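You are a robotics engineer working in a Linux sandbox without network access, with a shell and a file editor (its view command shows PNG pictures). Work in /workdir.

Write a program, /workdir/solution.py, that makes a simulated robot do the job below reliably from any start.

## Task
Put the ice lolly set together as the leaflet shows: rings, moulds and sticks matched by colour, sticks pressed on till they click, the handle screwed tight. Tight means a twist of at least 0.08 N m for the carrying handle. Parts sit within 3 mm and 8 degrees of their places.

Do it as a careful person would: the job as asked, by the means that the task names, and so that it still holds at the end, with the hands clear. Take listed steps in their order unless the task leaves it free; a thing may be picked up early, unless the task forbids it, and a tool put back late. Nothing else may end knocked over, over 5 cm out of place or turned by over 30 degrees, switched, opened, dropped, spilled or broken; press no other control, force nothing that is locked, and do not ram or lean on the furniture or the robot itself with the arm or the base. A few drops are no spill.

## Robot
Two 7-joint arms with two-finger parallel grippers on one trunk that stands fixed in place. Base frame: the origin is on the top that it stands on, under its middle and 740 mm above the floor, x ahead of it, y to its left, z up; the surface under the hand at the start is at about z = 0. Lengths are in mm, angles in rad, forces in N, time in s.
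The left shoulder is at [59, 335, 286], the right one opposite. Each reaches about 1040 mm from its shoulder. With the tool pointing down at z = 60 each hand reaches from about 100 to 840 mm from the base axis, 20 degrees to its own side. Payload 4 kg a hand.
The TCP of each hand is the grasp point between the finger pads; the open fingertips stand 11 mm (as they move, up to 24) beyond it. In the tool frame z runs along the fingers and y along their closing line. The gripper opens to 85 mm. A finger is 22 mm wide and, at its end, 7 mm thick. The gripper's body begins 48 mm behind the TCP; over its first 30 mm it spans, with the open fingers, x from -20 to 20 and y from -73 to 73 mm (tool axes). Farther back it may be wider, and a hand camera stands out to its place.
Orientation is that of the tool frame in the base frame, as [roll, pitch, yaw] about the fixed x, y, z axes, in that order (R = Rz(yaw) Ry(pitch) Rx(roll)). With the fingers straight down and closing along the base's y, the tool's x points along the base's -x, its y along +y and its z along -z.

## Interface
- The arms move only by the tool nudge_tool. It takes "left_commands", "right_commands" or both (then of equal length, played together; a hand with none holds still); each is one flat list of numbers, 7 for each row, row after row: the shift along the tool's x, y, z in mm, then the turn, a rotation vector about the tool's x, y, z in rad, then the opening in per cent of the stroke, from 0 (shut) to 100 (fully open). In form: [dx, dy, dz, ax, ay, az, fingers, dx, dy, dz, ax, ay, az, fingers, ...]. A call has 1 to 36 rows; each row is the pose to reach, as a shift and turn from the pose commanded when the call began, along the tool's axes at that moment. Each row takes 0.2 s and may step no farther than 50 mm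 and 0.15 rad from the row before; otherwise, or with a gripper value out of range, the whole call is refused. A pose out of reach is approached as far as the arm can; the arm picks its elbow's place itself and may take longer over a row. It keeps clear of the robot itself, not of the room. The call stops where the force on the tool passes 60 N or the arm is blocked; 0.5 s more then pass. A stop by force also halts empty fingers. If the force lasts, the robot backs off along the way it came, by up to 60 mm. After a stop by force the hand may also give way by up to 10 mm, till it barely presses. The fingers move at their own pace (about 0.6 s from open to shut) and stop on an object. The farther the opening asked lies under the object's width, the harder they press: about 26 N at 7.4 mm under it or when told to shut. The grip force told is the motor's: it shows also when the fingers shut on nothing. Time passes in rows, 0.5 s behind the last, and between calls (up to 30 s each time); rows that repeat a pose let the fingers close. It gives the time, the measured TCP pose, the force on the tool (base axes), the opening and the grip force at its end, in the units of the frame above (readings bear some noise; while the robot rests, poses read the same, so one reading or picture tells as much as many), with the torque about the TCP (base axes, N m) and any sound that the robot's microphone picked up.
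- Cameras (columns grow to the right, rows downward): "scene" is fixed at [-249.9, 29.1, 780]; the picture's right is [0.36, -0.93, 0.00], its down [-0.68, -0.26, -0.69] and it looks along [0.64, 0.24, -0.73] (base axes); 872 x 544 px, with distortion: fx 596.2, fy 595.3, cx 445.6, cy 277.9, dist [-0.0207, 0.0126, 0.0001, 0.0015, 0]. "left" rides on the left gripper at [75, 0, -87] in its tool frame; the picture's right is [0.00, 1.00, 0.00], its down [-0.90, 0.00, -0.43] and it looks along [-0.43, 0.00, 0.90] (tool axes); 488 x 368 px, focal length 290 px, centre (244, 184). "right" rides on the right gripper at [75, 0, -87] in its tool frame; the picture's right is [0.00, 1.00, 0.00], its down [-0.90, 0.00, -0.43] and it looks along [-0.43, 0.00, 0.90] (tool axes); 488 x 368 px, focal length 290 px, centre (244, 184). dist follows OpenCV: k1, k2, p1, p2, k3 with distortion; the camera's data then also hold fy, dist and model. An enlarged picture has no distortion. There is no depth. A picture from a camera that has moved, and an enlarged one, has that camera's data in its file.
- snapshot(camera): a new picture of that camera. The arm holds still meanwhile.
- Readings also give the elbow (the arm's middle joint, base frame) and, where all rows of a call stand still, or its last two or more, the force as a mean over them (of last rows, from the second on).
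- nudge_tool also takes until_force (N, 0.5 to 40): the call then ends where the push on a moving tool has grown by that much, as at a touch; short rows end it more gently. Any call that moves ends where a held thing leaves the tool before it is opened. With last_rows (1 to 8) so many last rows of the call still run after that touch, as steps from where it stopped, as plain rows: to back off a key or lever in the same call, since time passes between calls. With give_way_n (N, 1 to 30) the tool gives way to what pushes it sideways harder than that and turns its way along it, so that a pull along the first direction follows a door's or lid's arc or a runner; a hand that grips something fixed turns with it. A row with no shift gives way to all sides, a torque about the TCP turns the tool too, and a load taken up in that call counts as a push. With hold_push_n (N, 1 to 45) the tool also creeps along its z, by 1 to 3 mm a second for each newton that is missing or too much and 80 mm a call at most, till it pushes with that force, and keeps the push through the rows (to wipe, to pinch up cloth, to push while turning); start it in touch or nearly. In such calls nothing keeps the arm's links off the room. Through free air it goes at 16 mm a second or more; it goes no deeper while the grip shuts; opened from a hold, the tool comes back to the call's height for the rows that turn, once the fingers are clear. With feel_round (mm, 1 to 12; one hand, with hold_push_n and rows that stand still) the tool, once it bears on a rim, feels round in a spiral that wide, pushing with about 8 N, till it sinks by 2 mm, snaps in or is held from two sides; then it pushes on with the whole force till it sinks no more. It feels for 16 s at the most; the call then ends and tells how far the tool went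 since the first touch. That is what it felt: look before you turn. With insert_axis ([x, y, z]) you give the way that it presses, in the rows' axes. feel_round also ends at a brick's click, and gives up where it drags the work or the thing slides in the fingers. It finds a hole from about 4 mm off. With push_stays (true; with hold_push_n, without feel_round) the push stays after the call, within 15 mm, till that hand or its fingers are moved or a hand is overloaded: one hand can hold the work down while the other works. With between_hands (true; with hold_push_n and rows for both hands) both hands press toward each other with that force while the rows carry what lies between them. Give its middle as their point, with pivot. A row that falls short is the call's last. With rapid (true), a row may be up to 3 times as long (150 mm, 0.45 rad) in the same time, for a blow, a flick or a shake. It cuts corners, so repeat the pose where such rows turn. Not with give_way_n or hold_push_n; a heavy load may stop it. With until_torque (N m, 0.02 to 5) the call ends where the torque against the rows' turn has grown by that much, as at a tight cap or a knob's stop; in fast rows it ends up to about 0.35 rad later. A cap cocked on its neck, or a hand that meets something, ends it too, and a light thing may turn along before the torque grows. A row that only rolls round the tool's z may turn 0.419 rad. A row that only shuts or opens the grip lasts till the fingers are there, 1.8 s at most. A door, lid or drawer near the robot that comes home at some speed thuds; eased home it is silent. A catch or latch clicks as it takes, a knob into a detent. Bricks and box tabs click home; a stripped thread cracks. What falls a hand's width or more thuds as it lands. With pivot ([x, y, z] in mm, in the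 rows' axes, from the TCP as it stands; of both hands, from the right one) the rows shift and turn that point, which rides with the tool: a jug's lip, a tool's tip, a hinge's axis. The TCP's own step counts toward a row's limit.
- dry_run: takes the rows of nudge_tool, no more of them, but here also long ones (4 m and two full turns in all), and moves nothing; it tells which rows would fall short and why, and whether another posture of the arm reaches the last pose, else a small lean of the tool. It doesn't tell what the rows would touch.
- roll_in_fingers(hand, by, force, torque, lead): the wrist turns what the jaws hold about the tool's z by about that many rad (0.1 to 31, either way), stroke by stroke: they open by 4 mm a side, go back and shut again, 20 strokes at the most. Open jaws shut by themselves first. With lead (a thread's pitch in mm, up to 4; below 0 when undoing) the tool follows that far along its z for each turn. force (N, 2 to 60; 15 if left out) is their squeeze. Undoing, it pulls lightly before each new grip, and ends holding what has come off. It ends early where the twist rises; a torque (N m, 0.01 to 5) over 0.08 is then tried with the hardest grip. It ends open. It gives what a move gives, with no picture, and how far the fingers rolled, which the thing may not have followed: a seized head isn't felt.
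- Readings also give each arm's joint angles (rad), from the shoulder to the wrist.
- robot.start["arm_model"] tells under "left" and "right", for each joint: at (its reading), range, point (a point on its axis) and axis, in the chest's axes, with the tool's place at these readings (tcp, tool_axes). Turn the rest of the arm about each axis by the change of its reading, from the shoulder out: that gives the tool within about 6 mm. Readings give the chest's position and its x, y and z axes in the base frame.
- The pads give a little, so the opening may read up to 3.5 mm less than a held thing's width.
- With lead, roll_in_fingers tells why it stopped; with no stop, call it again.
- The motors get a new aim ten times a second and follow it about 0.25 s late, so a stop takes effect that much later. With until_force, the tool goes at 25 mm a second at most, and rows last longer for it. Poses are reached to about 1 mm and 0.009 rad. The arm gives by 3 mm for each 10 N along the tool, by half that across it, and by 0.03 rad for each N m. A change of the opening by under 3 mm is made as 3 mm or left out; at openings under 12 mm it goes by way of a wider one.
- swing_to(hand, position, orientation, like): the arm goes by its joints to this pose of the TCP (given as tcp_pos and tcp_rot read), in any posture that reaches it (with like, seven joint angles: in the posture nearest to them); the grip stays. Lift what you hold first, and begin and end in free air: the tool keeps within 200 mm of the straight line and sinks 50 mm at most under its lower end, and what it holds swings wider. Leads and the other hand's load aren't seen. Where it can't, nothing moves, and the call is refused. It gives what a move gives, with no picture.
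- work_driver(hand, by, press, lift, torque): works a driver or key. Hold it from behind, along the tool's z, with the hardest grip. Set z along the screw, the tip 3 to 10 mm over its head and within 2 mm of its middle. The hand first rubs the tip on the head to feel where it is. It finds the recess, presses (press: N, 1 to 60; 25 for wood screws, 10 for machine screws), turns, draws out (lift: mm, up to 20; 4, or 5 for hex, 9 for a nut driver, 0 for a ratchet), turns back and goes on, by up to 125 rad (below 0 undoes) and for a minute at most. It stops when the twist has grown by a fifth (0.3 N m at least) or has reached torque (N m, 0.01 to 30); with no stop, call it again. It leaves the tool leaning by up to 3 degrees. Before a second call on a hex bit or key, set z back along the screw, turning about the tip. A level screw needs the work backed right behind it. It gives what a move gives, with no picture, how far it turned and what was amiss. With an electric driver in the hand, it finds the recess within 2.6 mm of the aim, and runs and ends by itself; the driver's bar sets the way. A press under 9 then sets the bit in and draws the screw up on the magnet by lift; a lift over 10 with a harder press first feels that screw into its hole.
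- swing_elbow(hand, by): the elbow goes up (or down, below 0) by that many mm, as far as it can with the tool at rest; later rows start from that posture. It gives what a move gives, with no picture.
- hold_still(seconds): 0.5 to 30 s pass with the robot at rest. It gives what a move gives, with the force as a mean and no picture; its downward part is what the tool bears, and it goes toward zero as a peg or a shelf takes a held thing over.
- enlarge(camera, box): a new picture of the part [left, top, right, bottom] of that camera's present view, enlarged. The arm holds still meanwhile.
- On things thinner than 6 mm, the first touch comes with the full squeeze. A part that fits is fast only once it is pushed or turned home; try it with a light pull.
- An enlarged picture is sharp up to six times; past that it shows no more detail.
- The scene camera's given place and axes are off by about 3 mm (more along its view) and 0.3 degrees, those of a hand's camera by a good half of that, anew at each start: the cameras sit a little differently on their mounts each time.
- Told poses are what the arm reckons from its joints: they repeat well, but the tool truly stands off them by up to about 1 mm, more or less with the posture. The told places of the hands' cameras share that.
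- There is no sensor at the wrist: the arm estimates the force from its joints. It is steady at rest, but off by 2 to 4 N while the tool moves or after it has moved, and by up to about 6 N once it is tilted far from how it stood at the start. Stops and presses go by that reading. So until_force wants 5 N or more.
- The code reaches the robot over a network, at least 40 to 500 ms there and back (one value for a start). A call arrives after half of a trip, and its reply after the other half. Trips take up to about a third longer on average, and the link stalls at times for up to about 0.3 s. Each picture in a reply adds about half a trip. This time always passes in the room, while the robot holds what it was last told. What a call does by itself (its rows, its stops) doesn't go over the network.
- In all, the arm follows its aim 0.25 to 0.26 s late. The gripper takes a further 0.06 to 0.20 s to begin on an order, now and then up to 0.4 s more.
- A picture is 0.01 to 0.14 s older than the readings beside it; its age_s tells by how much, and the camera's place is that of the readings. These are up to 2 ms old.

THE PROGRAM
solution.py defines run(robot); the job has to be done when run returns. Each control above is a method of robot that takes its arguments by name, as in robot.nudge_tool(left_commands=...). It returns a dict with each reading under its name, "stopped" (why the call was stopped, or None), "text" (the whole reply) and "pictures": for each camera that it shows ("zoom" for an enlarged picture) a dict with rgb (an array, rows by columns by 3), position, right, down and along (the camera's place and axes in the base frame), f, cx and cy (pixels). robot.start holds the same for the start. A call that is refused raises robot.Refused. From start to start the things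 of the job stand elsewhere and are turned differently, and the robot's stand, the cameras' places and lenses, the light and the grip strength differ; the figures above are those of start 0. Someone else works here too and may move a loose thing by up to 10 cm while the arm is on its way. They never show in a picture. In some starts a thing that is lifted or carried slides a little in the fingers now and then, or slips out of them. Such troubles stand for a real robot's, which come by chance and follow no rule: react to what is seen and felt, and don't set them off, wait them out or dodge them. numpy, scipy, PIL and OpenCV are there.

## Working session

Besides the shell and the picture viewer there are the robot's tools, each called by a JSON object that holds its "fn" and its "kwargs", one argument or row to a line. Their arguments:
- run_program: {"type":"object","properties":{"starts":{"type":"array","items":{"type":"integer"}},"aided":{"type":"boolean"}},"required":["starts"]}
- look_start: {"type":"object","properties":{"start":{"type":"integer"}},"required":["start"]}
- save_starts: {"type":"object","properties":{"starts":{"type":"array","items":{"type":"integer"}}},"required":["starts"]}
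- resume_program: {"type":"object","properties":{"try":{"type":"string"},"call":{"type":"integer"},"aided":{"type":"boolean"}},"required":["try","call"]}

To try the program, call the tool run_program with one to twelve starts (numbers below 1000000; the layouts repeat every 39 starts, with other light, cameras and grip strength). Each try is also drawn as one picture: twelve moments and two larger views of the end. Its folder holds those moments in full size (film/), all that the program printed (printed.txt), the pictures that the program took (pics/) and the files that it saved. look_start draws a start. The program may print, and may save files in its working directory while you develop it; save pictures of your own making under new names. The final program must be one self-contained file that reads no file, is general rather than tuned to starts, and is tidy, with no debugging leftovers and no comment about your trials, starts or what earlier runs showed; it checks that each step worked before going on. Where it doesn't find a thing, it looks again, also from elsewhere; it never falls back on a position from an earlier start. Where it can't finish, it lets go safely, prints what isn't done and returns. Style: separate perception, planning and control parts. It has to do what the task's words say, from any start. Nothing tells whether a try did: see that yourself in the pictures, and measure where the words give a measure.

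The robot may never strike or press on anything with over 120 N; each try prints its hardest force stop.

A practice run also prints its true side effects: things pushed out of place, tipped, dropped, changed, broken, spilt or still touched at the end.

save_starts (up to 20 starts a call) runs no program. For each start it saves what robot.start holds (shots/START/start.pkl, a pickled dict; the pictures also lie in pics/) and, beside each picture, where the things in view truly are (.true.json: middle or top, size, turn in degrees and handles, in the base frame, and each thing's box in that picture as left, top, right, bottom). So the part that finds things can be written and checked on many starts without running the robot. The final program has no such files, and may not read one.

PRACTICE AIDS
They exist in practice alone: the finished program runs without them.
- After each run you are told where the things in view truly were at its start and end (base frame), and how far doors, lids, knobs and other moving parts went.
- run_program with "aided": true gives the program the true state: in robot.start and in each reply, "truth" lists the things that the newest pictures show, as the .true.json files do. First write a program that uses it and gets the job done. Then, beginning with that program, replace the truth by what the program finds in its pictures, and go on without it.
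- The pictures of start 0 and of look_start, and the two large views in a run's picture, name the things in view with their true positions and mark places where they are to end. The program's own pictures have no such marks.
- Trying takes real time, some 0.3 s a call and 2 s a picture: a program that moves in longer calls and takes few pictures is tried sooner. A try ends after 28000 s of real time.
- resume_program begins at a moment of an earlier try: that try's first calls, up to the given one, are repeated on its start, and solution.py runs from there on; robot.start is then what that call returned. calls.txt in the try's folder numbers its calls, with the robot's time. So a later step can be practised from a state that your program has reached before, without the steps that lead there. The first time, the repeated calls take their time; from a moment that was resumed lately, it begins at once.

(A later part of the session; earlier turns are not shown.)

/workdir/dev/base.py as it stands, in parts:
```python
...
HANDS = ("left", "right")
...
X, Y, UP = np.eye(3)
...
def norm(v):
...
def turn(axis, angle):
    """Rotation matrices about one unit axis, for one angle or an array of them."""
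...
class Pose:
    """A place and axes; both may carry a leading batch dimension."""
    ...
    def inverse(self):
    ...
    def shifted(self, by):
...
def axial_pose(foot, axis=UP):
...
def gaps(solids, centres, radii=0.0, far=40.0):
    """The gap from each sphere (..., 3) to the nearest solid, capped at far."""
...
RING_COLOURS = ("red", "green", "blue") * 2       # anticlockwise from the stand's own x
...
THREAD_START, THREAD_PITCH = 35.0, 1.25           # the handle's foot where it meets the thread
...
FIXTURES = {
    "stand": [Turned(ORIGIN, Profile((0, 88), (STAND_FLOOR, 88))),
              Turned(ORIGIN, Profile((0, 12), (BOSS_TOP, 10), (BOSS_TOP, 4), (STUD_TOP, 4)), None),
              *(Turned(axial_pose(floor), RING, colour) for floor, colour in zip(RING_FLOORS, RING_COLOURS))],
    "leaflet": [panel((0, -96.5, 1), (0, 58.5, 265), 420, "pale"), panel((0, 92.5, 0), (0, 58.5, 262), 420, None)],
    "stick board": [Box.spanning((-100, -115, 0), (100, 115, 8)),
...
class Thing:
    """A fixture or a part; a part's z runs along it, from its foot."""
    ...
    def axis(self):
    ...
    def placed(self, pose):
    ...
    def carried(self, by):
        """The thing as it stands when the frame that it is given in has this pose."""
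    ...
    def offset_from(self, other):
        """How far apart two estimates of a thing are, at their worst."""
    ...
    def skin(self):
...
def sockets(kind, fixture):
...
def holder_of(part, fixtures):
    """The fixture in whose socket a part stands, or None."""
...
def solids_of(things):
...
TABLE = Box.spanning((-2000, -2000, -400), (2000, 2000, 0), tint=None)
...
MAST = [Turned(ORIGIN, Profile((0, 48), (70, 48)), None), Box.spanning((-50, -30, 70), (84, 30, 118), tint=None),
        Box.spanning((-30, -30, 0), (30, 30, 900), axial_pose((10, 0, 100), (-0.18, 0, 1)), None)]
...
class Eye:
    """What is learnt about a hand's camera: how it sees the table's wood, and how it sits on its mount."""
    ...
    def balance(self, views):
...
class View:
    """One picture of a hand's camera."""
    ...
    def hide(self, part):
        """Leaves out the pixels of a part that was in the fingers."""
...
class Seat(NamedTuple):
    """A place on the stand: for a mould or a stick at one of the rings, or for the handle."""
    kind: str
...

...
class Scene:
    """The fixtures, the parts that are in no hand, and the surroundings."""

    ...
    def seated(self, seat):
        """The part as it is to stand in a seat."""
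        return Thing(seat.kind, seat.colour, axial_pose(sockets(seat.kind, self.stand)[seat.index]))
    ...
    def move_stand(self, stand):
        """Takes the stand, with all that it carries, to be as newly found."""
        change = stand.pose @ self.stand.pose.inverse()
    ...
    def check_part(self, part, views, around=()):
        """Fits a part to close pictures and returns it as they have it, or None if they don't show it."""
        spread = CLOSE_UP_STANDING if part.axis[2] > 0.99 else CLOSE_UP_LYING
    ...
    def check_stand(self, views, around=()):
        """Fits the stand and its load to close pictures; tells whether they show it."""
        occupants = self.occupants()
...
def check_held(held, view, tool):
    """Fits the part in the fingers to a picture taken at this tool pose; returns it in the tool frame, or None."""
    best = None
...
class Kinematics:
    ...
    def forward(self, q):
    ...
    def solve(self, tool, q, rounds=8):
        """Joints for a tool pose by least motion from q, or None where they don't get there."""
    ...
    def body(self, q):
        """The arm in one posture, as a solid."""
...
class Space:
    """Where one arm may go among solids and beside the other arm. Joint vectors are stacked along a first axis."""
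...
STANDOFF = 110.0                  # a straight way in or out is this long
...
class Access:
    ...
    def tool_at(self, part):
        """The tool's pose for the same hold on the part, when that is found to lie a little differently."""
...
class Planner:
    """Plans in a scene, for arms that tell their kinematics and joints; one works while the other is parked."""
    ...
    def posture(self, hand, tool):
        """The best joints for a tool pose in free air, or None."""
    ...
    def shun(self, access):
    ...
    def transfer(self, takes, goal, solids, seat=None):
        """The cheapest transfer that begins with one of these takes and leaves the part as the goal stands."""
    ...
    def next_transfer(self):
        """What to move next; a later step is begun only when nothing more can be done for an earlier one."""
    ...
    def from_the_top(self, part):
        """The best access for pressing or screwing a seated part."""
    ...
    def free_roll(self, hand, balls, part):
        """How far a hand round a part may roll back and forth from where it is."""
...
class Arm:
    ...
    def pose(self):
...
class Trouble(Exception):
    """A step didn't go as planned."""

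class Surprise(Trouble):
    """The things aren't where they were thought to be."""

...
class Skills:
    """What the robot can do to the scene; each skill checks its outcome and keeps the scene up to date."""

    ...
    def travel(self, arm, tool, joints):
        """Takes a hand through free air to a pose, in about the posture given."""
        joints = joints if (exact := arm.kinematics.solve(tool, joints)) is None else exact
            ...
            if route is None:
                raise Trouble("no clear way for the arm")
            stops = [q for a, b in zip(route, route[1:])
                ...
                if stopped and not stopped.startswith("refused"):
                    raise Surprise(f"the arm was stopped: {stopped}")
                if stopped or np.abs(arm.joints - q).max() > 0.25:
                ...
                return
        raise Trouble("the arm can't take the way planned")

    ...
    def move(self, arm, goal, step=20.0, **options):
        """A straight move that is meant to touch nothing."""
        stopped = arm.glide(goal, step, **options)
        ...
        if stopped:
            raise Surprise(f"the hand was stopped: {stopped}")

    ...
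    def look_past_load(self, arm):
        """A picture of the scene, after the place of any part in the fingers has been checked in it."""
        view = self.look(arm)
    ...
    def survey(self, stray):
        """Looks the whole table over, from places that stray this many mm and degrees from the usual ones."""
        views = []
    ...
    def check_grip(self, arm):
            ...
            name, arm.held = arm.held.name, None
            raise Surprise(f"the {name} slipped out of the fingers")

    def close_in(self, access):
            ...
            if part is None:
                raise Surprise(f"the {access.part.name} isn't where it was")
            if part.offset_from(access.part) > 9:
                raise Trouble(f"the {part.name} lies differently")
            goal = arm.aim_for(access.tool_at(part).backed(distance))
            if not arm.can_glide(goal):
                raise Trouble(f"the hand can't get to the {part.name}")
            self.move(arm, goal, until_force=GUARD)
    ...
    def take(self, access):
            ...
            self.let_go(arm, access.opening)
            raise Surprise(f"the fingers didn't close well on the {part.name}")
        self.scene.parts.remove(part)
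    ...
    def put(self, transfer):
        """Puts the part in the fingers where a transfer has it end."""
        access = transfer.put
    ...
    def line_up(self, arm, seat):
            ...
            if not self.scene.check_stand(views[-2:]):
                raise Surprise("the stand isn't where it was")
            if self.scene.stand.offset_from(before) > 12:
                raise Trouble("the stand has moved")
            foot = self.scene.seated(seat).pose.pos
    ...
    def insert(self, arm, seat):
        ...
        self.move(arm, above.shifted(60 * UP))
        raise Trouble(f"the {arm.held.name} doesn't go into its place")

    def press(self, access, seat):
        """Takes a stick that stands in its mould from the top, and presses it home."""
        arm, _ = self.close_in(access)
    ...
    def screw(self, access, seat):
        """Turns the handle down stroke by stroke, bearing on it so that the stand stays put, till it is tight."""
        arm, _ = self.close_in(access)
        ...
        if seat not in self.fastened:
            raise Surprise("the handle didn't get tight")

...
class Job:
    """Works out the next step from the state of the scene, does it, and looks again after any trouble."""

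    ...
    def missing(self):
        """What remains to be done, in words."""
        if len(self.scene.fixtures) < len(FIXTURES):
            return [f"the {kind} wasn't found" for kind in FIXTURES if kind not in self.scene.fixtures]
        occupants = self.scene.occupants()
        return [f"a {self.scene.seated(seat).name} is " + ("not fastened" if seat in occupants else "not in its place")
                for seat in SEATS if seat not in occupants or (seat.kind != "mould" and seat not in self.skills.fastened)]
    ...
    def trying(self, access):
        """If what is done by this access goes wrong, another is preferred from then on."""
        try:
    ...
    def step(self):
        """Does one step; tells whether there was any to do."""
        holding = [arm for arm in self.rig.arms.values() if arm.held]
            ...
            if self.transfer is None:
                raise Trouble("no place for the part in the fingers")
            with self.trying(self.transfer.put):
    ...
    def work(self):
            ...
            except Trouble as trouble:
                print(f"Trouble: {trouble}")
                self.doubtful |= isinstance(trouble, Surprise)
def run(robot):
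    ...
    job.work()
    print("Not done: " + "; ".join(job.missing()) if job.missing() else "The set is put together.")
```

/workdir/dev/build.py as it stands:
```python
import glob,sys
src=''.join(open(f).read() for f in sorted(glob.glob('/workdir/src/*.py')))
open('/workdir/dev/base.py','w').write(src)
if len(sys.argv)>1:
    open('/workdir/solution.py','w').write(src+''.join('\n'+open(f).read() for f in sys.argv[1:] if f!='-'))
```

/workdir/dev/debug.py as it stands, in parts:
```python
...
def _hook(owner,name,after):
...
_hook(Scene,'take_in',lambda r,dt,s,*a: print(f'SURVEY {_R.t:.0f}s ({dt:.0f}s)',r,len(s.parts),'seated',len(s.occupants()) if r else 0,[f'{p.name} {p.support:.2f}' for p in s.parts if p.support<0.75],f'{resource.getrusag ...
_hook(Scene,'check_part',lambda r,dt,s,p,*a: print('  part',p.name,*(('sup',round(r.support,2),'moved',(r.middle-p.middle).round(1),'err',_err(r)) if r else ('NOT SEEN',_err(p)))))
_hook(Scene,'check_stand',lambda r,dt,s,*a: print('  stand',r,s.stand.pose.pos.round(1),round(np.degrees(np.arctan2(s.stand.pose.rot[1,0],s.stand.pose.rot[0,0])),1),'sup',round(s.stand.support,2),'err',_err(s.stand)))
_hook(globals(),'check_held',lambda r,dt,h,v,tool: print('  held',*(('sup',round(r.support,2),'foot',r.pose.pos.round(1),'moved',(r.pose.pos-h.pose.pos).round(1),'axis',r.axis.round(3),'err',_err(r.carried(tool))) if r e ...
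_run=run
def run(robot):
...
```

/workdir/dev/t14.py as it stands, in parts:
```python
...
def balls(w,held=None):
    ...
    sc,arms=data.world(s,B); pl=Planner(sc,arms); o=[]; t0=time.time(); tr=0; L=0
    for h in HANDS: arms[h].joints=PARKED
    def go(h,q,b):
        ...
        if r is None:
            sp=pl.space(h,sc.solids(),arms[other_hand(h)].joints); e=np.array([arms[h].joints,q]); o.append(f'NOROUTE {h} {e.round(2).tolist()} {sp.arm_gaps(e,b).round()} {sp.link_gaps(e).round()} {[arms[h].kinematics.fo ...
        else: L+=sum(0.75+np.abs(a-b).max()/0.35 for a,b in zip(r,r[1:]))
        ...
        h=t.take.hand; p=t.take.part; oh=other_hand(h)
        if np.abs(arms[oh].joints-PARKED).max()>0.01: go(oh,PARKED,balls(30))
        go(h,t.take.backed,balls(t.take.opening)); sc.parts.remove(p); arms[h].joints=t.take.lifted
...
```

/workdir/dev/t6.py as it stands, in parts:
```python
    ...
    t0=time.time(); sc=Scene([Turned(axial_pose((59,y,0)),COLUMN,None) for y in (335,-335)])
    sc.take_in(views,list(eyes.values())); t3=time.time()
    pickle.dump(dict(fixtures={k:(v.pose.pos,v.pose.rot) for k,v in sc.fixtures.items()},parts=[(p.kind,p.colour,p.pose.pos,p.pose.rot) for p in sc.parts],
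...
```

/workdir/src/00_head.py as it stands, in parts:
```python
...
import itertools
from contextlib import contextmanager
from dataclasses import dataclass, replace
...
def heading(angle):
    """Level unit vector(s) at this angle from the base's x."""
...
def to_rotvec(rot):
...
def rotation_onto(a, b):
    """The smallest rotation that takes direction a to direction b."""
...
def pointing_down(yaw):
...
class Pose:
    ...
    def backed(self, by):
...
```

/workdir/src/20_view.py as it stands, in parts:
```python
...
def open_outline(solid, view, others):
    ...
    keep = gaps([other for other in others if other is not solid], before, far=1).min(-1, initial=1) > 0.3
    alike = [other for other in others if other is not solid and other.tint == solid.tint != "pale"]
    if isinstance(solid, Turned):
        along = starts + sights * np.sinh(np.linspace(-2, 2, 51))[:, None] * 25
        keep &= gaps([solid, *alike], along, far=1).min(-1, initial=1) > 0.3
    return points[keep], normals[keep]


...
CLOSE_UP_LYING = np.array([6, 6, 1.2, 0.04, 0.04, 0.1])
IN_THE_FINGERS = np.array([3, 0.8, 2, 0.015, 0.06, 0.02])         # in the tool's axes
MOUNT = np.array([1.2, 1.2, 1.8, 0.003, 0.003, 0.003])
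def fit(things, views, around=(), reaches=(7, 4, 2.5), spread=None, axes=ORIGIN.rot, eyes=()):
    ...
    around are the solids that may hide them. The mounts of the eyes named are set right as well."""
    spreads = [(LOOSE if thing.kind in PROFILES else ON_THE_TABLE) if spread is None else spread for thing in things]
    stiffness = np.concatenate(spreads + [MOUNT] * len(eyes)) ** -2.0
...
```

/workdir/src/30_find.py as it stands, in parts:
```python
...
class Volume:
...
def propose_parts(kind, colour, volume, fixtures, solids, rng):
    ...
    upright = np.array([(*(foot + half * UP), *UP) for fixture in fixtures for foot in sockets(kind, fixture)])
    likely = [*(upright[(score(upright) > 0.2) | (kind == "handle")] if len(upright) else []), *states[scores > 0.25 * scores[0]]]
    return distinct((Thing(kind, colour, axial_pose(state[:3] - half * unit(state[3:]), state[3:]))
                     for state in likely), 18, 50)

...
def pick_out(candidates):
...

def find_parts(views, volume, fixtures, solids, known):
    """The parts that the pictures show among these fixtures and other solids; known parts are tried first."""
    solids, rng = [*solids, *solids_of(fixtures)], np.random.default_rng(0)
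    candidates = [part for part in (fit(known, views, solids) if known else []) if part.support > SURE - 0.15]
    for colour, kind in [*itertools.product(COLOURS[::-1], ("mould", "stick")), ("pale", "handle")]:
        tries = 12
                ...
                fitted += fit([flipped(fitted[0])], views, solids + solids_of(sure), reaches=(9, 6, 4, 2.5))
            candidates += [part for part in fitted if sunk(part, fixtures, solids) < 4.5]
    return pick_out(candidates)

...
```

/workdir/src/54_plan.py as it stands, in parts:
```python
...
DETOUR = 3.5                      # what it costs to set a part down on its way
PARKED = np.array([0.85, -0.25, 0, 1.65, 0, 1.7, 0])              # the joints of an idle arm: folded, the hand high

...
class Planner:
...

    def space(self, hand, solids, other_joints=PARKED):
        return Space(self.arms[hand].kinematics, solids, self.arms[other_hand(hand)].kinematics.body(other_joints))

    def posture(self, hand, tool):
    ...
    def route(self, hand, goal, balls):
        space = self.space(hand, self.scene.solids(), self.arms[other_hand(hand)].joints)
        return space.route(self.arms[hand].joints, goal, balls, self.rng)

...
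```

```bash
cd /workdir && python3 - <<'E'
import re
def sub(f,a,b,n=1):
    s=open(f).read(); assert s.count(a)>=1,(f,a); open(f,'w').write(s.replace(a,b) if n==0 else s.replace(a,b,n))
# view: same-tint things anywhere behind
sub('src/20_view.py','''    alike = [other for other in others if other is not solid and other.tint == solid.tint != "pale"]
    if isinstance(solid, Turned):
        along = starts + sights * np.sinh(np.linspace(-2, 2, 51))[:, None] * 25
        keep &= gaps([solid, *alike], along, far=1).min(-1, initial=1) > 0.3
''','''    if isinstance(solid, Turned):
        alike = [other for other in others if other is not solid and other.tint == solid.tint != "pale"]
        keep &= gaps([solid], starts + sights * np.sinh(np.linspace(-2, 2, 51))[:, None] * 25, far=1).min(-1, initial=1) > 0.3
        keep &= gaps(alike, starts + sights * np.arange(-6, 250, 6)[:, None], far=3).min(-1, initial=3) > 1.5
''')
sub('src/20_view.py','''IN_THE_FINGERS =''','''IN_ITS_SEAT = np.array([0.7, 0.7, 2, 0.005, 0.005, 0.005])
IN_THE_FINGERS =''')
sub('src/30_find.py','''def find_parts(views, volume, fixtures, solids, known):
    """The parts that the pictures show among these fixtures and other solids; known parts are tried first."""
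    solids, rng = [*solids, *solids_of(fixtures)], np.random.default_rng(0)
    candidates = [part for part in (fit(known, views, solids) if known else []) if part.support > SURE - 0.15]
''','''def find_parts(views, volume, fixtures, solids, certain, likely):
    """The parts, besides the certain ones, that the pictures show among these fixtures and other solids."""
    solids, rng = [*solids, *solids_of(fixtures)], np.random.default_rng(0)
    certain = [replace(part, support=1.0) for part in certain]
    candidates = [*certain, *(part for part in fit(likely, views, solids + solids_of(certain)) if part.support > SURE - 0.15)]
''')
sub('src/30_find.py','''            candidates += [part for part in fitted if sunk(part, fixtures, solids) < 4.5]
    return pick_out(candidates)''','''            candidates += [part for part in fitted if sunk(part, fixtures, solids) < 4.5]
    return [part for part in pick_out(candidates) if part not in certain]''')
sub('src/30_find.py','''    likely = [*(upright''','''    best = [*(upright''')
sub('src/30_find.py','''for state in likely), 18''','''for state in best), 18''')
sub('src/20_view.py','''    spreads = [(LOOSE''','''    if not things:
        return []
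    spreads = [(LOOSE''')
# park
sub('src/54_plan.py','''PARKED = np.array([0.85, -0.25, 0, 1.65, 0, 1.7, 0])              # the joints of an idle arm: folded, the hand high''','''# The joints of an idle arm: folded, with the hand high and away from the work.
PARKED = {hand: np.array([pan, -0.25, 0, 1.65, 0, 1.7, 0]) for hand, pan in zip(HANDS, (-0.85, 0.85))}''')
sub('src/54_plan.py','''    def space(self, hand, solids, other_joints=PARKED):
        return Space(self.arms[hand].kinematics, solids, self.arms[other_hand(hand)].kinematics.body(other_joints))
''','''    def space(self, hand, solids):
        other = self.arms[other_hand(hand)]
        return Space(self.arms[hand].kinematics, solids, other.kinematics.body(PARKED[other.hand]))
''')
sub('src/54_plan.py','''        space = self.space(hand, self.scene.solids(), self.arms[other_hand(hand)].joints)
        return space.route(self.arms[hand].joints, goal, balls, self.rng)''','''        arm, other = self.arms[hand], self.arms[other_hand(hand)]
        space = Space(arm.kinematics, self.scene.solids(), other.kinematics.body(other.joints))
        return space.route(arm.joints, goal, balls, self.rng)''')
sub('dev/t14.py','arms[h].joints=PARKED','arms[h].joints=PARKED[h]')
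sub('dev/t14.py','if np.abs(arms[oh].joints-PARKED).max()>0.01: go(oh,PARKED,balls(30))','if np.abs(arms[oh].joints-PARKED[oh]).max()>0.01: go(oh,PARKED[oh],balls(30))')
sub('dev/t14.py','sp=pl.space(h,sc.solids(),arms[other_hand(h)].joints)','sp=pl.space(h,sc.solids())')
sub('dev/t6.py','sc.take_in(views,list(eyes.values()))','sc.take_in(views,list(eyes.values()),[])')
E
cat > src/35_scene.py <<'E'


# ======================================================================================
# Perception: the scene as far as it is known
# ======================================================================================

SEEN = 0.45                       # the support from which on a close picture is taken to show a thing
GLIMPSED = 0.3                    # the same for a part that is known to have gone into its seat
TALLEST = 280.0                   # nothing on the table reaches higher


class Seat(NamedTuple):
    """A place on the stand: for a mould or a stick at one of the rings, or for the handle."""
    kind: str
    index: int = 0

    @property
    def colour(self):
        return "pale" if self.kind == "handle" else RING_COLOURS[self.index]


SEATS = [*(Seat(kind, ring) for kind in ("mould", "stick") for ring in range(6)), Seat("handle")]


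class Scene:
    """The fixtures, the parts that are in no hand, and the surroundings."""

    def __init__(self, columns):
        self.robot = [*MAST, *columns]
        self.fixtures, self.parts = {}, []
        self.fastened = set()     # the seats whose stick has clicked, or whose handle is tight
        self.surroundings = [replace(TABLE, pose=TABLE.pose.shifted(TALLEST * UP))]       # till it has been seen
        self.bare = np.zeros((0, 3))

    @property
    def stand(self):
        return self.fixtures["stand"]

    def solids(self, *without):
        things = [thing for thing in (*self.fixtures.values(), *self.parts) if thing not in without]
        return [*self.surroundings, *self.robot, *solids_of(things)]

    def seated(self, seat):
        """The part as it is to stand in a seat."""
        return Thing(seat.kind, seat.colour, axial_pose(sockets(seat.kind, self.stand)[seat.index]))

    def seat_of(self, part):
        if holder_of(part, [self.stand]):
            seat = Seat(part.kind, int(norm(sockets(part.kind, self.stand) - part.pose.pos).argmin()))
            return seat if seat.colour == part.colour else None
        return None

    def occupants(self):
        return {seat: part for part in self.parts if (seat := self.seat_of(part))}

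    def loose(self):
        return [part for part in self.parts if not self.seat_of(part)]

    def settled(self, part, instead_of):
        return settled(part, self.fixtures.values(), self.solids(instead_of))

    def revise(self, old, new):
        self.parts[self.parts.index(old)] = new

    def move_stand(self, stand):
        """Takes the stand, with all that it carries, to be as newly found."""
        change = stand.pose @ self.stand.pose.inverse()
        for part in self.occupants().values():
            self.revise(part, part.carried(change))
        self.fixtures["stand"] = replace(stand, load=())

    def check_part(self, part, views):
        """Fits a part to close pictures and returns it as they have it, or None if they don't show it."""
        if seat := self.seat_of(part):
            return self.occupants()[seat] if self.check_stand(views) and self.shows(seat, views) else None
        spread = CLOSE_UP_STANDING if part.axis[2] > 0.99 else CLOSE_UP_LYING
        found, = fit([part], views, self.solids(part), reaches=(9, 6, 4, 2), spread=spread)
        if found.support < SEEN:
            return None
        found = self.settled(found, part)
        self.revise(part, found)
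        return found

    def check_stand(self, views):
        """Fits the stand and its load to close pictures; tells whether they show it."""
        occupants = self.occupants()
        load = tuple(self.seated(seat).carried(self.stand.pose.inverse()) for seat in occupants if seat.kind != "handle")
        around = self.solids(self.stand, *(part for part in occupants.values() if part.kind != "handle"))
        stand, = fit([replace(self.stand, load=load)], views, around, reaches=(8, 5, 3, 2), spread=CLOSE_UP_FIXTURE)
        if stand.support > SEEN:
            self.move_stand(stand)
        return stand.support > SEEN

    def shows(self, seat, views):
        """Whether the pictures bear out the part in a seat; a stick vouches for the mould that it hides."""
        occupants = self.occupants()
        if seat.kind == "mould" and Seat("stick", seat.index) in occupants and self.shows(Seat("stick", seat.index), views):
            return True
        found, = fit([occupants[seat]], views, self.solids(occupants[seat]), reaches=(4, 2.5), spread=IN_ITS_SEAT)
        return found.support > GLIMPSED

    def take_in(self, views, eyes, held):
        """Finds everything but the parts held anew in pictures of the whole table; tells whether they show the fixtures."""
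        found = find_fixtures(views, eyes)
        if "stand" in found and "stand" in self.fixtures:
            stand = found.pop("stand")
            if stand.pose.rot[:, 0] @ self.stand.pose.rot[:, 0] < 0:       # it looks the same from opposite sides
                stand = stand.placed(Pose(stand.pose.pos, stand.pose.rot @ turn(UP, np.pi)))
            self.move_stand(stand)
        self.fixtures.update(found)
        if len(self.fixtures) < len(FIXTURES):
            return False
        fixtures = list(self.fixtures.values())
        volume = Volume(views, fixtures)
        riders = [part for seat, part in self.occupants().items() if self.shows(seat, views)]
        parts = find_parts(views, volume, fixtures, [TABLE, *self.robot], [*riders, *held], self.loose())
        things = fit([*fixtures, *parts], views, [*self.robot, *solids_of(riders)], reaches=(3, 2), eyes=eyes)
        self.fixtures, self.parts = dict(zip(self.fixtures, things)), [*riders, *things[len(fixtures):]]
        self.surroundings = [TABLE, find_wall(volume, self.fixtures["leaflet"]),
                             *find_clutter(volume, [*self.robot, *solids_of(things)])]
        self.parts = [self.settled(part, part) for part in self.parts]
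        self.fastened &= set(self.occupants())
        self.bare = find_bare_table(volume)
        return True


def check_held(held, view, tool, around):
    """Fits the part in the fingers to a picture taken at this tool pose; returns it in the tool frame, or None."""
    best = None
    for pivot, slide in itertools.product((0, 0.25, -0.25, 0.5, -0.5), (0, -9, 9, -18, 18)):
        guess = held.placed(held.pose.shifted(slide * held.axis)).carried(tool @ Pose(np.zeros(3), turn(Y, pivot)))
        found, = fit([guess], [view], around, reaches=(8, 5, 3, 1.5), spread=IN_THE_FINGERS, axes=tool.rot)
        if best is None or found.support > best.support + 0.05:
            best = found
        if best.support > SURE + 0.1:
            break
    return best.carried(tool.inverse()) if best.support > SEEN else None
E
```

```text
(no output)
```

```bash
cd /workdir && cat > src/70_skills.py <<'E'


# ======================================================================================
# Control: the skills
# ======================================================================================

class Trouble(Exception):
    """A step didn't go as planned."""


class Surprise(Trouble):
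    """The things aren't where they were thought to be."""


class Change(Trouble):
    """Something has shifted a little: it is known where to, but the step has to be planned anew."""


class Entry(NamedTuple):
    """How a part goes into its seat; the heights are those of its foot above its final place."""
    rim: float                    # here it meets the opening
    inside: float                 # below this it has found the opening
    rest: float                   # here it stops by itself
    pushes: tuple                 # at the first attempt and at later ones


ENTRIES = {"mould": Entry(26, 19, 0, (9, 9)), "stick": Entry(4, 1.5, 0, (20, 28)), "handle": Entry(14, 9.5, 5, (7, 7))}
# The places round the aim at which an opening is felt for, with a fresh look before each round.
PROBES = [np.zeros((1, 3)), np.vstack([np.zeros(3), 1.4 * heading(np.arange(6) * np.pi / 3)]),
          2.8 * heading(np.arange(10) * np.pi / 5)]
# Where the hands look at the table from: x, y and the direction of the look in degrees.
LOOKOUTS = {
    "left": [(300, 480, -30), (380, 620, -70), (570, 560, -130), (420, 440, -140), (340, 270, -175), (590, 330, 160),
             (520, 330, 80), (330, 330, 60)],
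    "right": [(270, 130, -10), (240, -60, 10), (260, -150, -60), (380, -90, -130), (340, 60, -180), (390, -60, 110),
              (230, 60, 110)],
}
LOOKOUT_HEIGHT = 380.0
GUARD = 12.0                      # a push that ends a move which isn't meant to touch anything
SCREW_PUSH, SCREW_TORQUE, TIGHT = 15.0, 0.2, 0.13


def tool_for(arm, goal):
    """The tool's pose, turned as little as may be, at which the part in the fingers is placed like the goal."""
    tool = arm.pose
    rot = rotation_onto(tool.rot @ arm.held.axis, goal.axis) @ tool.rot
    return Pose(goal.pose.pos - rot @ arm.held.pose.pos, rot)


class Skills:
    """What the robot can do to the scene; each skill checks its outcome and keeps the scene up to date."""

    def __init__(self, rig, scene, planner):
        self.rig, self.scene, self.planner = rig, scene, planner
        self.eyes = {hand: Eye() for hand in HANDS}

    # ---------------------------------------------------------------- moving and looking

    def travel(self, arm, tool, joints):
        """Takes a hand through free air to a pose, in about the posture given."""
        joints = joints if (exact := arm.kinematics.solve(tool, joints)) is None else exact
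        for stride in (0.9, 0.5, 0.3, 0.2):
            route = self.planner.route(arm.hand, joints, arm.balls())
            if route is None:
                raise Trouble("no clear way for the arm")
            stops = [q for a, b in zip(route, route[1:])
                     for q in np.linspace(a, b, int(np.abs(b - a)[:6].max() / stride) + 2)[1:]]
            for q in stops:
                stopped = arm.swing(tool if q is stops[-1] else arm.kinematics.forward(q), q)
                self.check_grip(arm)
                if stopped and not stopped.startswith("refused"):
                    raise Surprise(f"the arm was stopped: {stopped}")
                if stopped or np.abs(arm.joints - q).max() > 0.25:
                    break
            else:
                return
        raise Trouble("the arm can't take the way planned")

    def park(self, arm):
        parked = PARKED[arm.hand]
        if np.abs(arm.joints - parked).max() > 0.2:
            self.travel(arm, arm.kinematics.forward(parked), parked)

    def begin_with(self, hand):
        self.park(self.rig.arms[other_hand(hand)])
        return self.rig.arms[hand]

    def move(self, arm, goal, step=20.0, **options):
        """A straight move that is meant to touch nothing."""
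        stopped = arm.glide(goal, step, **options)
        self.check_grip(arm)
        if stopped:
            raise Surprise(f"the hand was stopped: {stopped}")

    @contextmanager
    def way_back(self, arm, way):
        """If what is done within goes wrong, the hand comes out along this way, as far as where it began."""
        start = arm.commanded.pos
        try:
            yield
        except Trouble:
            arm.glide(arm.commanded.shifted(way * (way @ (start - arm.commanded.pos))), 15)
            raise

    def look(self, arm):
        picture = self.rig.robot.snapshot(camera=arm.hand)["pictures"][arm.hand]
        return View(picture, self.eyes[arm.hand], arm.pose, arm.width)

    def look_past_load(self, arm):
        """A picture of the scene, after the place of any part in the fingers has been checked in it."""
        view = self.look(arm)
        if arm.held:
            arm.held = check_held(arm.held, view, arm.pose, self.scene.solids()) or arm.held
            view.hide(arm.held.carried(arm.pose))
        return view

    def survey(self, stray):
        """Looks the whole table over, from places that stray this many mm and degrees from the usual ones."""
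        views = []
        for hand, lookouts in LOOKOUTS.items():
            arm, mine = self.begin_with(hand), []
            for x, y, direction in lookouts + stray * self.planner.rng.uniform(-1, 1, (len(lookouts), 3)):
                height = LOOKOUT_HEIGHT + (50 if arm.held else 0)
                tool = Pose(np.array([x, y, height]), pointing_down(np.radians(direction + 180)))
                if (joints := self.planner.posture(hand, tool)) is not None:
                    self.travel(arm, tool, joints)
                    mine.append(self.look_past_load(arm))
            if self.eyes[hand].wood is None:
                self.eyes[hand].balance(mine)
            views += mine
        held = [arm.held.carried(arm.pose) for arm in self.rig.arms.values() if arm.held]
        return self.scene.take_in(views, list(self.eyes.values()), held)

    # ---------------------------------------------------------------- taking and letting go

    def check_grip(self, arm):
        if arm.held and arm.width < 4:
            name, arm.held = arm.held.name, None
            raise Surprise(f"the {name} slipped out of the fingers")

    def grasp(self, access):
        """Shuts the fingers on a part, looking at it on the way there; returns the arm and the part as seen."""
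        arm, part, views = self.begin_with(access.hand), access.part, []
        arm.set_fingers(access.opening)
        self.travel(arm, access.tool.backed(STANDOFF), access.backed)
        with self.way_back(arm, -access.tool.rot[:, 2]):
            for distance in (45, 0):
                views.append(self.look(arm))
                part = self.scene.check_part(part, views)
                if part is None:
                    raise Surprise(f"the {access.part.name} isn't where it was")
                if part.offset_from(access.part) > 9:
                    raise Change(f"the {part.name} lies differently")
                goal = arm.aim_for(access.tool_at(part).backed(distance))
                if not arm.can_glide(goal):
                    raise Trouble(f"the hand can't get to the {part.name}")
                self.move(arm, goal, until_force=GUARD)
            arm.set_fingers(0)
            if abs(arm.width - access.hold.width) > 4:
                arm.set_fingers(access.opening)
                raise Surprise(f"the fingers didn't close well on the {part.name}")
        return arm, part

    def take(self, access):
        arm, part = self.grasp(access)
        self.scene.parts.remove(part)
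        arm.held = part.carried(arm.pose.inverse())
        lifted = arm.commanded.shifted(STANDOFF * access.way)
        if arm.glide(arm.commanded.shifted(STANDOFF / 2 * access.way), 5, until_force=20) and arm.width > 4:
            self.let_go(arm, access.opening, arm.held.carried(arm.pose))
            raise Surprise(f"the {part.name} doesn't come away")
        arm.glide(lifted, 20)
        self.check_grip(arm)
        self.look_past_load(arm)

    def let_go(self, arm, opening, part=None):
        """Opens the fingers and draws the hand back; part is what it held, as it is left."""
        arm.held = None
        if part:
            self.scene.parts.append(part)
        arm.set_fingers(opening)
        self.move(arm, arm.commanded.backed(STANDOFF), 15)

    def put(self, transfer):
        """Puts the part in the fingers where a transfer has it end."""
        access = transfer.put
        arm = self.begin_with(access.hand)
        self.travel(arm, access.tool.shifted(STANDOFF * access.way), access.lifted)
        with self.way_back(arm, access.way):
            part = self.insert(arm, transfer.seat) if transfer.seat else self.set_down(arm, access.part)
        self.let_go(arm, access.opening, part)
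        found = self.scene.check_part(part, [self.look(arm)])
        if found is None or (transfer.seat and found.offset_from(part) > 8):
            raise Surprise(f"the {part.name} isn't where it was put")

    def check_load(self, arm):
        """As look_past_load, for a step that has been planned for the part as it sat in the fingers."""
        before, view = arm.held, self.look_past_load(arm)
        if arm.held.offset_from(before) > 5:
            raise Change(f"the {before.name} has slid in the fingers")
        return view

    def set_down(self, arm, rest):
        """Lowers the part in the fingers till it touches the table; returns it as it is left."""
        self.check_load(arm)
        tool = arm.aim_for(tool_for(arm, rest))
        self.move(arm, tool.shifted(25 * UP), until_force=GUARD)
        arm.glide(tool.shifted(-4 * UP), 1.0, until_force=5)
        self.check_grip(arm)
        return rest

    # ---------------------------------------------------------------- seating

    def insert(self, arm, seat):
        """Lowers the part in the fingers into its seat, and returns it as it is left there."""
        entry, hover = ENTRIES[seat.kind], arm.commanded.pos
        for attempt, probes in enumerate(PROBES):
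            stand = self.scene.stand
            if not self.scene.check_stand([self.check_load(arm)]):
                raise Surprise("the stand isn't where it was")
            if self.scene.stand.offset_from(stand) > 12:
                raise Change("the stand has moved")
            goal = self.scene.seated(seat)
            if self.feel_for(arm, seat, goal, probes, entry.pushes[attempt > 0]):
                return goal.placed(goal.pose.shifted(entry.rest * UP))
            self.move(arm, arm.commanded.shifted((hover - arm.commanded.pos) * UP))
        raise Trouble(f"the {arm.held.name} doesn't go into its place")

    def feel_for(self, arm, seat, goal, probes, push):
        """Pushes the part down at one place round the goal after another; tells whether it went in."""
        entry = ENTRIES[seat.kind]
        height = entry.rim + 18
        if arm.glide(arm.aim_for(tool_for(arm, goal).shifted(height * UP)), until_force=GUARD):
            self.check_grip(arm)
            return False
        tool = arm.aim_for(tool_for(arm, goal))
        for probe in probes:
            self.move(arm, tool.shifted(probe + height * UP), 3)
            self.rig.sounds.clear()
            arm.glide(tool.shifted(probe + (entry.rest - 4 - 0.35 * push) * UP), 1.5, until_force=push)
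            self.check_grip(arm)
            height = (arm.held.carried(arm.pose).pose.pos - goal.pose.pos)[2]
            if seat.kind == "stick" and self.rig.heard("snap", "click"):
                self.scene.fastened.add(seat)
                return True
            if height < entry.inside:
                return True
            height += 5
            self.move(arm, tool.shifted(probe + height * UP), 3)
        return False

    def press(self, access, seat):
        """Takes a stick that stands in its mould from the top, and presses it home."""
        arm, _ = self.grasp(access)
        start = arm.commanded
        arm.glide(start.shifted(-18 * UP), 1.5, until_force=32)
        arm.glide(start.shifted(-2 * UP), 3)
        self.let_go(arm, access.opening)
        self.scene.fastened.add(seat)

    def screw(self, access, seat):
        """Turns the handle down stroke by stroke, bearing on it so that the stand stays put, till it is tight."""
        arm, handle = self.grasp(access)
        arm.set_fingers(access.opening)
        back, forth = self.planner.free_roll(arm.hand, arm.balls(), handle)
        arm.roll(back)
        for _ in range(int(40 / (forth - back)) + 2):
            arm.set_fingers(0)
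            if abs(arm.width - access.hold.width) > 4:
                break
            start, slack = arm.pose, arm.twist
            stopped = arm.roll(forth - back, step=0.2, hold_push_n=SCREW_PUSH, until_torque=SCREW_TORQUE)
            if stopped and arm.twist - slack > TIGHT:
                self.scene.fastened.add(seat)
                break
            arm.set_fingers(access.opening)
            rolled = to_rotvec(start.rot.T @ arm.pose.rot)[2]
            lower = start.shifted(-THREAD_PITCH * rolled / (2 * np.pi) * UP)
            arm.roll(-rolled)
            arm.glide(arm.aim_for(lower))
        self.let_go(arm, access.opening)
        if seat not in self.scene.fastened:
            raise Surprise("the handle didn't get tight")

    # ---------------------------------------------------------------- ending

    def put_down_here(self, arm):
        """Lowers the part in the fingers straight down till it touches something, and lets it go."""
        lowest = arm.held.carried(arm.pose).skin()[:, 2].min()
        arm.glide(arm.commanded.shifted(-(lowest + 3) * UP), 3, until_force=5)
        self.let_go(arm, arm.width + 15)
E
cat > src/80_job.py <<'E'


# ======================================================================================
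# The job
# ======================================================================================

class Job:
    """Works out the next step from the state of the scene, does it, and looks again after any trouble."""

    MOST_STEPS, MOST_SURVEYS = 90, 12

    def __init__(self, robot):
        self.rig = Rig(robot)
        self.scene = Scene([arm.kinematics.column for arm in self.rig.arms.values()])
        self.planner = Planner(self.scene, self.rig.arms)
        self.skills = Skills(self.rig, self.scene, self.planner)
        self.transfer = None      # the one under way
        self.surveys, self.doubtful = 0, True

    def missing(self):
        """What remains to be done, in words."""
        if len(self.scene.fixtures) < len(FIXTURES):
            return [f"the {kind} wasn't found" for kind in FIXTURES if kind not in self.scene.fixtures]
        occupants = self.scene.occupants()
        return [f"a {self.scene.seated(seat).name} is " + ("not fastened" if seat in occupants else "not in its place")
                for seat in SEATS if seat not in occupants or (seat.kind != "mould" and seat not in self.scene.fastened)]

    def survey(self):
        self.surveys += 1
        self.doubtful = not self.skills.survey(stray=0 if self.surveys == 1 else 25)

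    @contextmanager
    def trying(self, access):
        """If what is done by this access goes wrong, another is preferred from then on."""
        try:
            yield
        except Trouble as trouble:
            if not isinstance(trouble, Change):
                self.planner.shun(access)
            raise

    def step(self):
        """Does one step; tells whether there was any to do."""
        holding = [arm for arm in self.rig.arms.values() if arm.held]
        if holding:
            onward = self.planner.onward(self.transfer, holding[0].held)
            if onward is None:
                raise Surprise("no place for the part in the fingers")
            self.transfer = onward
            with self.trying(onward.put):
                self.skills.put(onward)
            return True
        for seat, part in self.scene.occupants().items():
            if seat.kind != "mould" and seat not in self.scene.fastened and (access := self.planner.from_the_top(part)):
                with self.trying(access):
                    (self.skills.press if seat.kind == "stick" else self.skills.screw)(access, seat)
                return True
        self.transfer = self.planner.next_transfer()
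        if self.transfer:
            with self.trying(self.transfer.take):
                self.skills.take(self.transfer.take)
        return self.transfer is not None

    def work(self):
        for arm in self.rig.arms.values():
            arm.glide(arm.pose.shifted((LOOKOUT_HEIGHT + 10 - arm.pose.pos[2]) * UP))
        for _ in range(self.MOST_STEPS):
            try:
                if self.doubtful:
                    if self.surveys == self.MOST_SURVEYS:
                        return
                    self.survey()
                elif not self.step():
                    if not self.missing():
                        return
                    self.doubtful = True
            except Trouble as trouble:
                print(f"Trouble: {trouble}")
                self.doubtful |= isinstance(trouble, Surprise)

    def finish(self):
        """Leaves both hands empty and clear of the work."""
        for arm in self.rig.arms.values():
            with suppress(Trouble):
                if arm.held:
                    self.skills.put_down_here(arm)
                self.skills.park(arm)


def run(robot):
    job = Job(robot)
    job.work()
    job.finish()
    print("Not done: " + "; ".join(job.missing()) if job.missing() else "The set is put together.")
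E
python3 - <<'E'
def sub(f,a,b):
    s=open(f).read(); assert a in s,(f,a); open(f,'w').write(s.replace(a,b,1))
sub('src/00_head.py','import contextmanager','import contextmanager, suppress')
s=open('src/60_arm.py').read()+'''
    def heard(self, *words):
        return any(word in sound for sound in self.sounds for word in words)
'''
open('src/60_arm.py','w').write(s)
sub('dev/debug.py',"lambda r,dt,h,v,tool: print","lambda r,dt,h,v,tool,ar: print")
sub('dev/debug.py',"""            s.n+=1
""","""            s.n+=1
            if s.t>_LIMIT or _TROUBLES[0]>_MOST: raise SystemError('dev abort')
""")
sub('dev/debug.py',"_run=run","""_LIMIT,_MOST,_TROUBLES=1600,7,[0]
def _count(self,*a): _TROUBLES[0]+=not isinstance(self,Change); Exception.__init__(self,*a)
Trouble.__init__=_count
_run=run""")
sub('dev/debug.py',"print('  part',p.name,","print('  part',p.name,f'({dt:.1f}s)',")
sub('dev/debug.py',"print('  held',","print('  held',f'({dt:.1f}s)',")
sub('dev/debug.py',"_hook(globals(),'check_held'","_hook(globals(),'fit',lambda r,dt,*a: r and len(a)>1 and _SUP.append(r[0].support))\n_SUP=[]\n_hook(Scene,'shows',lambda r,dt,s,seat,v: print('  shows',tuple(seat),r,round(_SUP[-1],2)))\n_hook(globals(),'check_held'")
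E
python3 dev/build.py dev/debug.py; export OMP_NUM_THREADS=1 OPENBLAS_NUM_THREADS=1; time python3 dev/t6.py 11 0
```

```text
11 13 e1.0 wall -45 486 bare 201 clutter [(4, -6.0, -244.0)]
0 13 e1.1 wall -45 485 bare 152 clutter [(6, -6.0, -239.0)]
real	0m48.069s
user	0m46.011s
sys	0m1.932s
```

{"fn": "run_program", "kwargs": {
  "starts": [11,5,12,2],
  "aided": true
}}

```text
start 11: the program ran to its end; ended at 1053 s after 476 calls; force stops 0; side effects: none; picture: runs/017_start11/film.png
truly, at the start (base frame, mm): lolly stand middle [322.0, 288.0, 22.0], turned -129.0 degrees; lolly mould middle [494.0, 395.0, 47.0], turned -135.0 degrees; lolly mould middle [496.0, 496.0, 47.0], turned -135.0 degrees; lolly mould middle [544.0, 346.0, 47.0], turned -135.0 degrees; lolly mould middle [385.0, 471.0, 39.0], turned -172.0 degrees; lolly mould middle [595.0, 397.0, 47.0], turned -135.0 degrees; lolly mould middle [545.0, 446.0, 47.0], turned -135.0 degrees; lolly stick middle [110.0, 132.0, 31.0], turned -95.0 degrees; lolly stick middle [251.0, 53.0, 59.0], turned -135.0 degrees; lolly stick middle [251.0, 152.0, 59.0], turned -135.0 degrees; lolly stick middle [301.0, 102.0, 59.0], turned -135.0 degrees; lolly stick middle [171.0, 187.0, 55.0], turned 124.0 degrees; lolly stick middle [202.0, 102.0, 59.0], turned -135.0 degrees; carrying handle middle [132.0, -9.0, 18.0], turned -162.0 degrees; mould board middle [520.0, 421.0, 12.0], turned -135.0 degrees; lolly leaflet middle [587.0, 136.0, 133.0], turned -138.0 degrees
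truly, at the end (base frame, mm): lolly stand middle [322.0, 288.0, 22.0], turned -128.0 degrees; lolly mould middle [285.0, 241.0, 49.0], turned -45.0 degrees; lolly mould middle [344.0, 232.0, 49.0], turned 165.0 degrees; lolly mould middle [263.0, 297.0, 49.0], turned 0.0 degrees; lolly mould middle [359.0, 335.0, 49.0], turned 65.0 degrees; lolly mould middle [300.0, 344.0, 49.0], turned 142.0 degrees; lolly mould middle [381.0, 280.0, 49.0], turned 166.0 degrees; lolly stick middle [359.0, 335.0, 82.0], turned 80.0 degrees; lolly stick middle [344.0, 232.0, 82.0], turned -107.0 degrees; lolly stick middle [263.0, 297.0, 82.0], turned -30.0 degrees; lolly stick middle [285.0, 241.0, 82.0], turned -120.0 degrees; lolly stick middle [300.0, 344.0, 82.0], turned 28.0 degrees; lolly stick middle [381.0, 280.0, 82.0], turned -45.0 degrees; carrying handle middle [310.0, 252.0, 23.0], turned -169.0 degrees
EXCEPTION

start 5: the program ran to its end; ended at 1165 s after 705 calls; force stops 0; side effects: lo mould2 is still touched; picture: runs/017_start5/film.png
truly, at the start (base frame, mm): lolly stand middle [265.0, 287.0, 22.0], turned -129.0 degrees; lolly mould middle [424.0, 395.0, 47.0], turned -135.0 degrees; lolly mould middle [345.0, 503.0, 39.0], turned 7.0 degrees; lolly mould middle [473.0, 346.0, 47.0], turned -135.0 degrees; lolly mould middle [309.0, 434.0, 39.0], turned 39.0 degrees; lolly mould middle [524.0, 397.0, 47.0], turned -135.0 degrees; lolly mould middle [475.0, 446.0, 47.0], turned -135.0 degrees; lolly stick middle [81.0, 152.0, 59.0], turned -135.0 degrees; lolly stick middle [180.0, 53.0, 59.0], turned -135.0 degrees; lolly stick middle [180.0, 152.0, 59.0], turned -135.0 degrees; lolly stick middle [320.0, 138.0, 23.0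], turned 134.0 degrees; lolly stick middle [101.0, 220.0, 58.0], turned 50.0 degrees; lolly stick middle [131.0, 103.0, 59.0], turned -135.0 degrees; carrying handle middle [84.0, 56.0, 74.0], turned -135.0 degrees; lolly leaflet middle [500.0, 65.0, 133.0], turned -135.0 degrees; mould board middle [449.0, 421.0, 12.0], turned -135.0 degrees
truly, at the end (base frame, mm): lolly stand middle [267.0, 289.0, 22.0], turned -129.0 degrees; lolly mould middle [229.0, 243.0, 49.0], turned 44.0 degrees; lolly mould middle [345.0, 503.0, 39.0], turned 7.0 degrees; lolly mould middle [204.0, 303.0, 156.0], turned -69.0 degrees; lolly mould middle [305.0, 336.0, 49.0], turned 143.0 degrees; lolly mould middle [289.0, 233.0, 49.0], turned -9.0 degrees; lolly mould middle [326.0, 280.0, 49.0], turned -105.0 degrees; lolly stick middle [81.0, 152.0, 59.0], turned -135.0 degrees; lolly stick middle [180.0, 53.0, 59.0], turned -135.0 degrees; lolly stick middle [180.0, 152.0, 59.0], turned -135.0 degrees; lolly stick middle [320.0, 138.0, 23.0], turned 134.0 degrees; lolly stick middle [101.0, 220.0, 58.0], turned 50.0 degrees; lolly stick middle [131.0, 103.0, 59.0], turned -135.0 degrees; carrying handle middle [84.0, 56.0, 74.0], turned -135.0 degrees; stick board middle [131.0, 103.0, 30.0], turned -135.0 degrees; mould board middle [450.0, 420.0, 12.0], turned -135.0 degrees
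EXCEPTION

start 12: the program ran to its end; ended at 1600 s after 623 calls; force stops 0; side effects: none; picture: runs/017_start12/film.png
truly, at the start (base frame, mm): lolly stand middle [423.0, 355.0, 22.0], turned -135.0 degrees; lolly mould middle [521.0, 429.0, 39.0], turned -136.0 degrees; lolly mould middle [566.0, 566.0, 47.0], turned -135.0 degrees; lolly mould middle [614.0, 416.0, 47.0], turned -135.0 degrees; lolly mould middle [515.0, 515.0, 47.0], turned -135.0 degrees; lolly mould middle [665.0, 467.0, 47.0], turned -135.0 degrees; lolly mould middle [616.0, 517.0, 47.0], turned -135.0 degrees; lolly stick middle [174.0, 193.0, 31.0], turned 160.0 degrees; lolly stick middle [330.0, 58.0, 23.0], turned -90.0 degrees; lolly stick middle [345.0, 233.0, 57.0], turned 17.0 degrees; lolly stick middle [423.0, 171.0, 23.0], turned 28.0 degrees; lolly stick middle [200.0, 305.0, 23.0], turned 116.0 degrees; lolly stick middle [270.0, 172.0, 59.0], turned -137.0 degrees; carrying handle middle [168.0, 89.0, 17.0], turned -113.0 degrees; mould board middle [590.0, 491.0, 12.0], turned -135.0 degrees; stick board middle [270.0, 172.0, 30.0], turned -137.0 degrees
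truly, at the end (base frame, mm): lolly stand middle [423.0, 355.0, 22.0], turned -135.0 degrees; lolly mould middle [381.0, 313.0, 49.0], turned -105.0 degrees; lolly mould middle [439.0, 297.0, 49.0], turned -134.0 degrees; lolly mould middle [482.0, 340.0, 49.0], turned -180.0 degrees; lolly mould middle [465.0, 398.0, 49.0], turned -165.0 degrees; lolly mould middle [408.0, 413.0, 49.0], turned -180.0 degrees; lolly mould middle [366.0, 370.0, 49.0], turned -166.0 degrees; lolly stick middle [465.0, 398.0, 82.0], turned 49.0 degrees; lolly stick middle [439.0, 297.0, 82.0], turned 110.0 degrees; lolly stick middle [482.0, 340.0, 82.0], turned 7.0 degrees; lolly stick middle [381.0, 313.0, 82.0], turned 154.0 degrees; lolly stick middle [408.0, 413.0, 82.0], turned 173.0 degrees; lolly stick middle [366.0, 370.0, 82.0], turned -135.0 degrees; carrying handle middle [375.0, 609.0, 13.0], turned -154.0 degrees; mould board middle [590.0, 491.0, 12.0], turned -135.0 degrees
EXCEPTION

start 2: the program ran to its end; ended at 1076 s after 513 calls; force stops 0; side effects: none; picture: runs/017_start2/film.png
truly, at the start (base frame, mm): lolly stand middle [351.0, 384.0, 22.0], turned 40.0 degrees; lolly mould middle [490.0, 472.0, 47.0], turned -147.0 degrees; lolly mould middle [436.0, 593.0, 39.0], turned -128.0 degrees; lolly mould middle [545.0, 350.0, 39.0], turned 135.0 degrees; lolly mould middle [451.0, 531.0, 47.0], turned -147.0 degrees; lolly mould middle [651.0, 479.0, 39.0], turned -122.0 degrees; lolly mould middle [550.0, 511.0, 47.0], turned -147.0 degrees; lolly stick middle [152.0, 223.0, 59.0], turned -135.0 degrees; lolly stick middle [224.0, 69.0, 31.0], turned -138.0 degrees; lolly stick middle [251.0, 223.0, 59.0], turned -135.0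 degrees; lolly stick middle [398.0, 128.0, 23.0], turned -58.0 degrees; lolly stick middle [258.0, 322.0, 23.0], turned 57.0 degrees; lolly stick middle [202.0, 173.0, 59.0], turned -135.0 degrees; carrying handle middle [159.0, 98.0, 17.0], turned -139.0 degrees; lolly leaflet middle [534.0, 113.0, 133.0], turned -131.0 degrees; mould board middle [520.0, 491.0, 12.0], turned -147.0 degrees
truly, at the end (base frame, mm): lolly stand middle [349.0, 383.0, 22.0], turned 47.0 degrees; lolly mould middle [307.0, 340.0, 49.0], turned -112.0 degrees; lolly mould middle [365.0, 325.0, 49.0], turned -168.0 degrees; lolly mould middle [406.0, 369.0, 49.0], turned 177.0 degrees; lolly mould middle [389.0, 426.0, 49.0], turned -156.0 degrees; lolly mould middle [331.0, 441.0, 49.0], turned -113.0 degrees; lolly mould middle [291.0, 397.0, 49.0], turned 143.0 degrees; lolly stick middle [307.0, 340.0, 82.0], turned 155.0 degrees; lolly stick middle [365.0, 325.0, 82.0], turned -87.0 degrees; lolly stick middle [406.0, 369.0, 82.0], turned -68.0 degrees; lolly stick middle [389.0, 426.0, 82.0], turned -88.0 degrees; lolly stick middle [331.0, 441.0, 82.0], turned 71.0 degrees; lolly stick middle [291.0, 397.0, 82.0], turned -68.0 degrees; carrying handle middle [349.0, 383.0, 96.0], turned -59.0 degrees
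```

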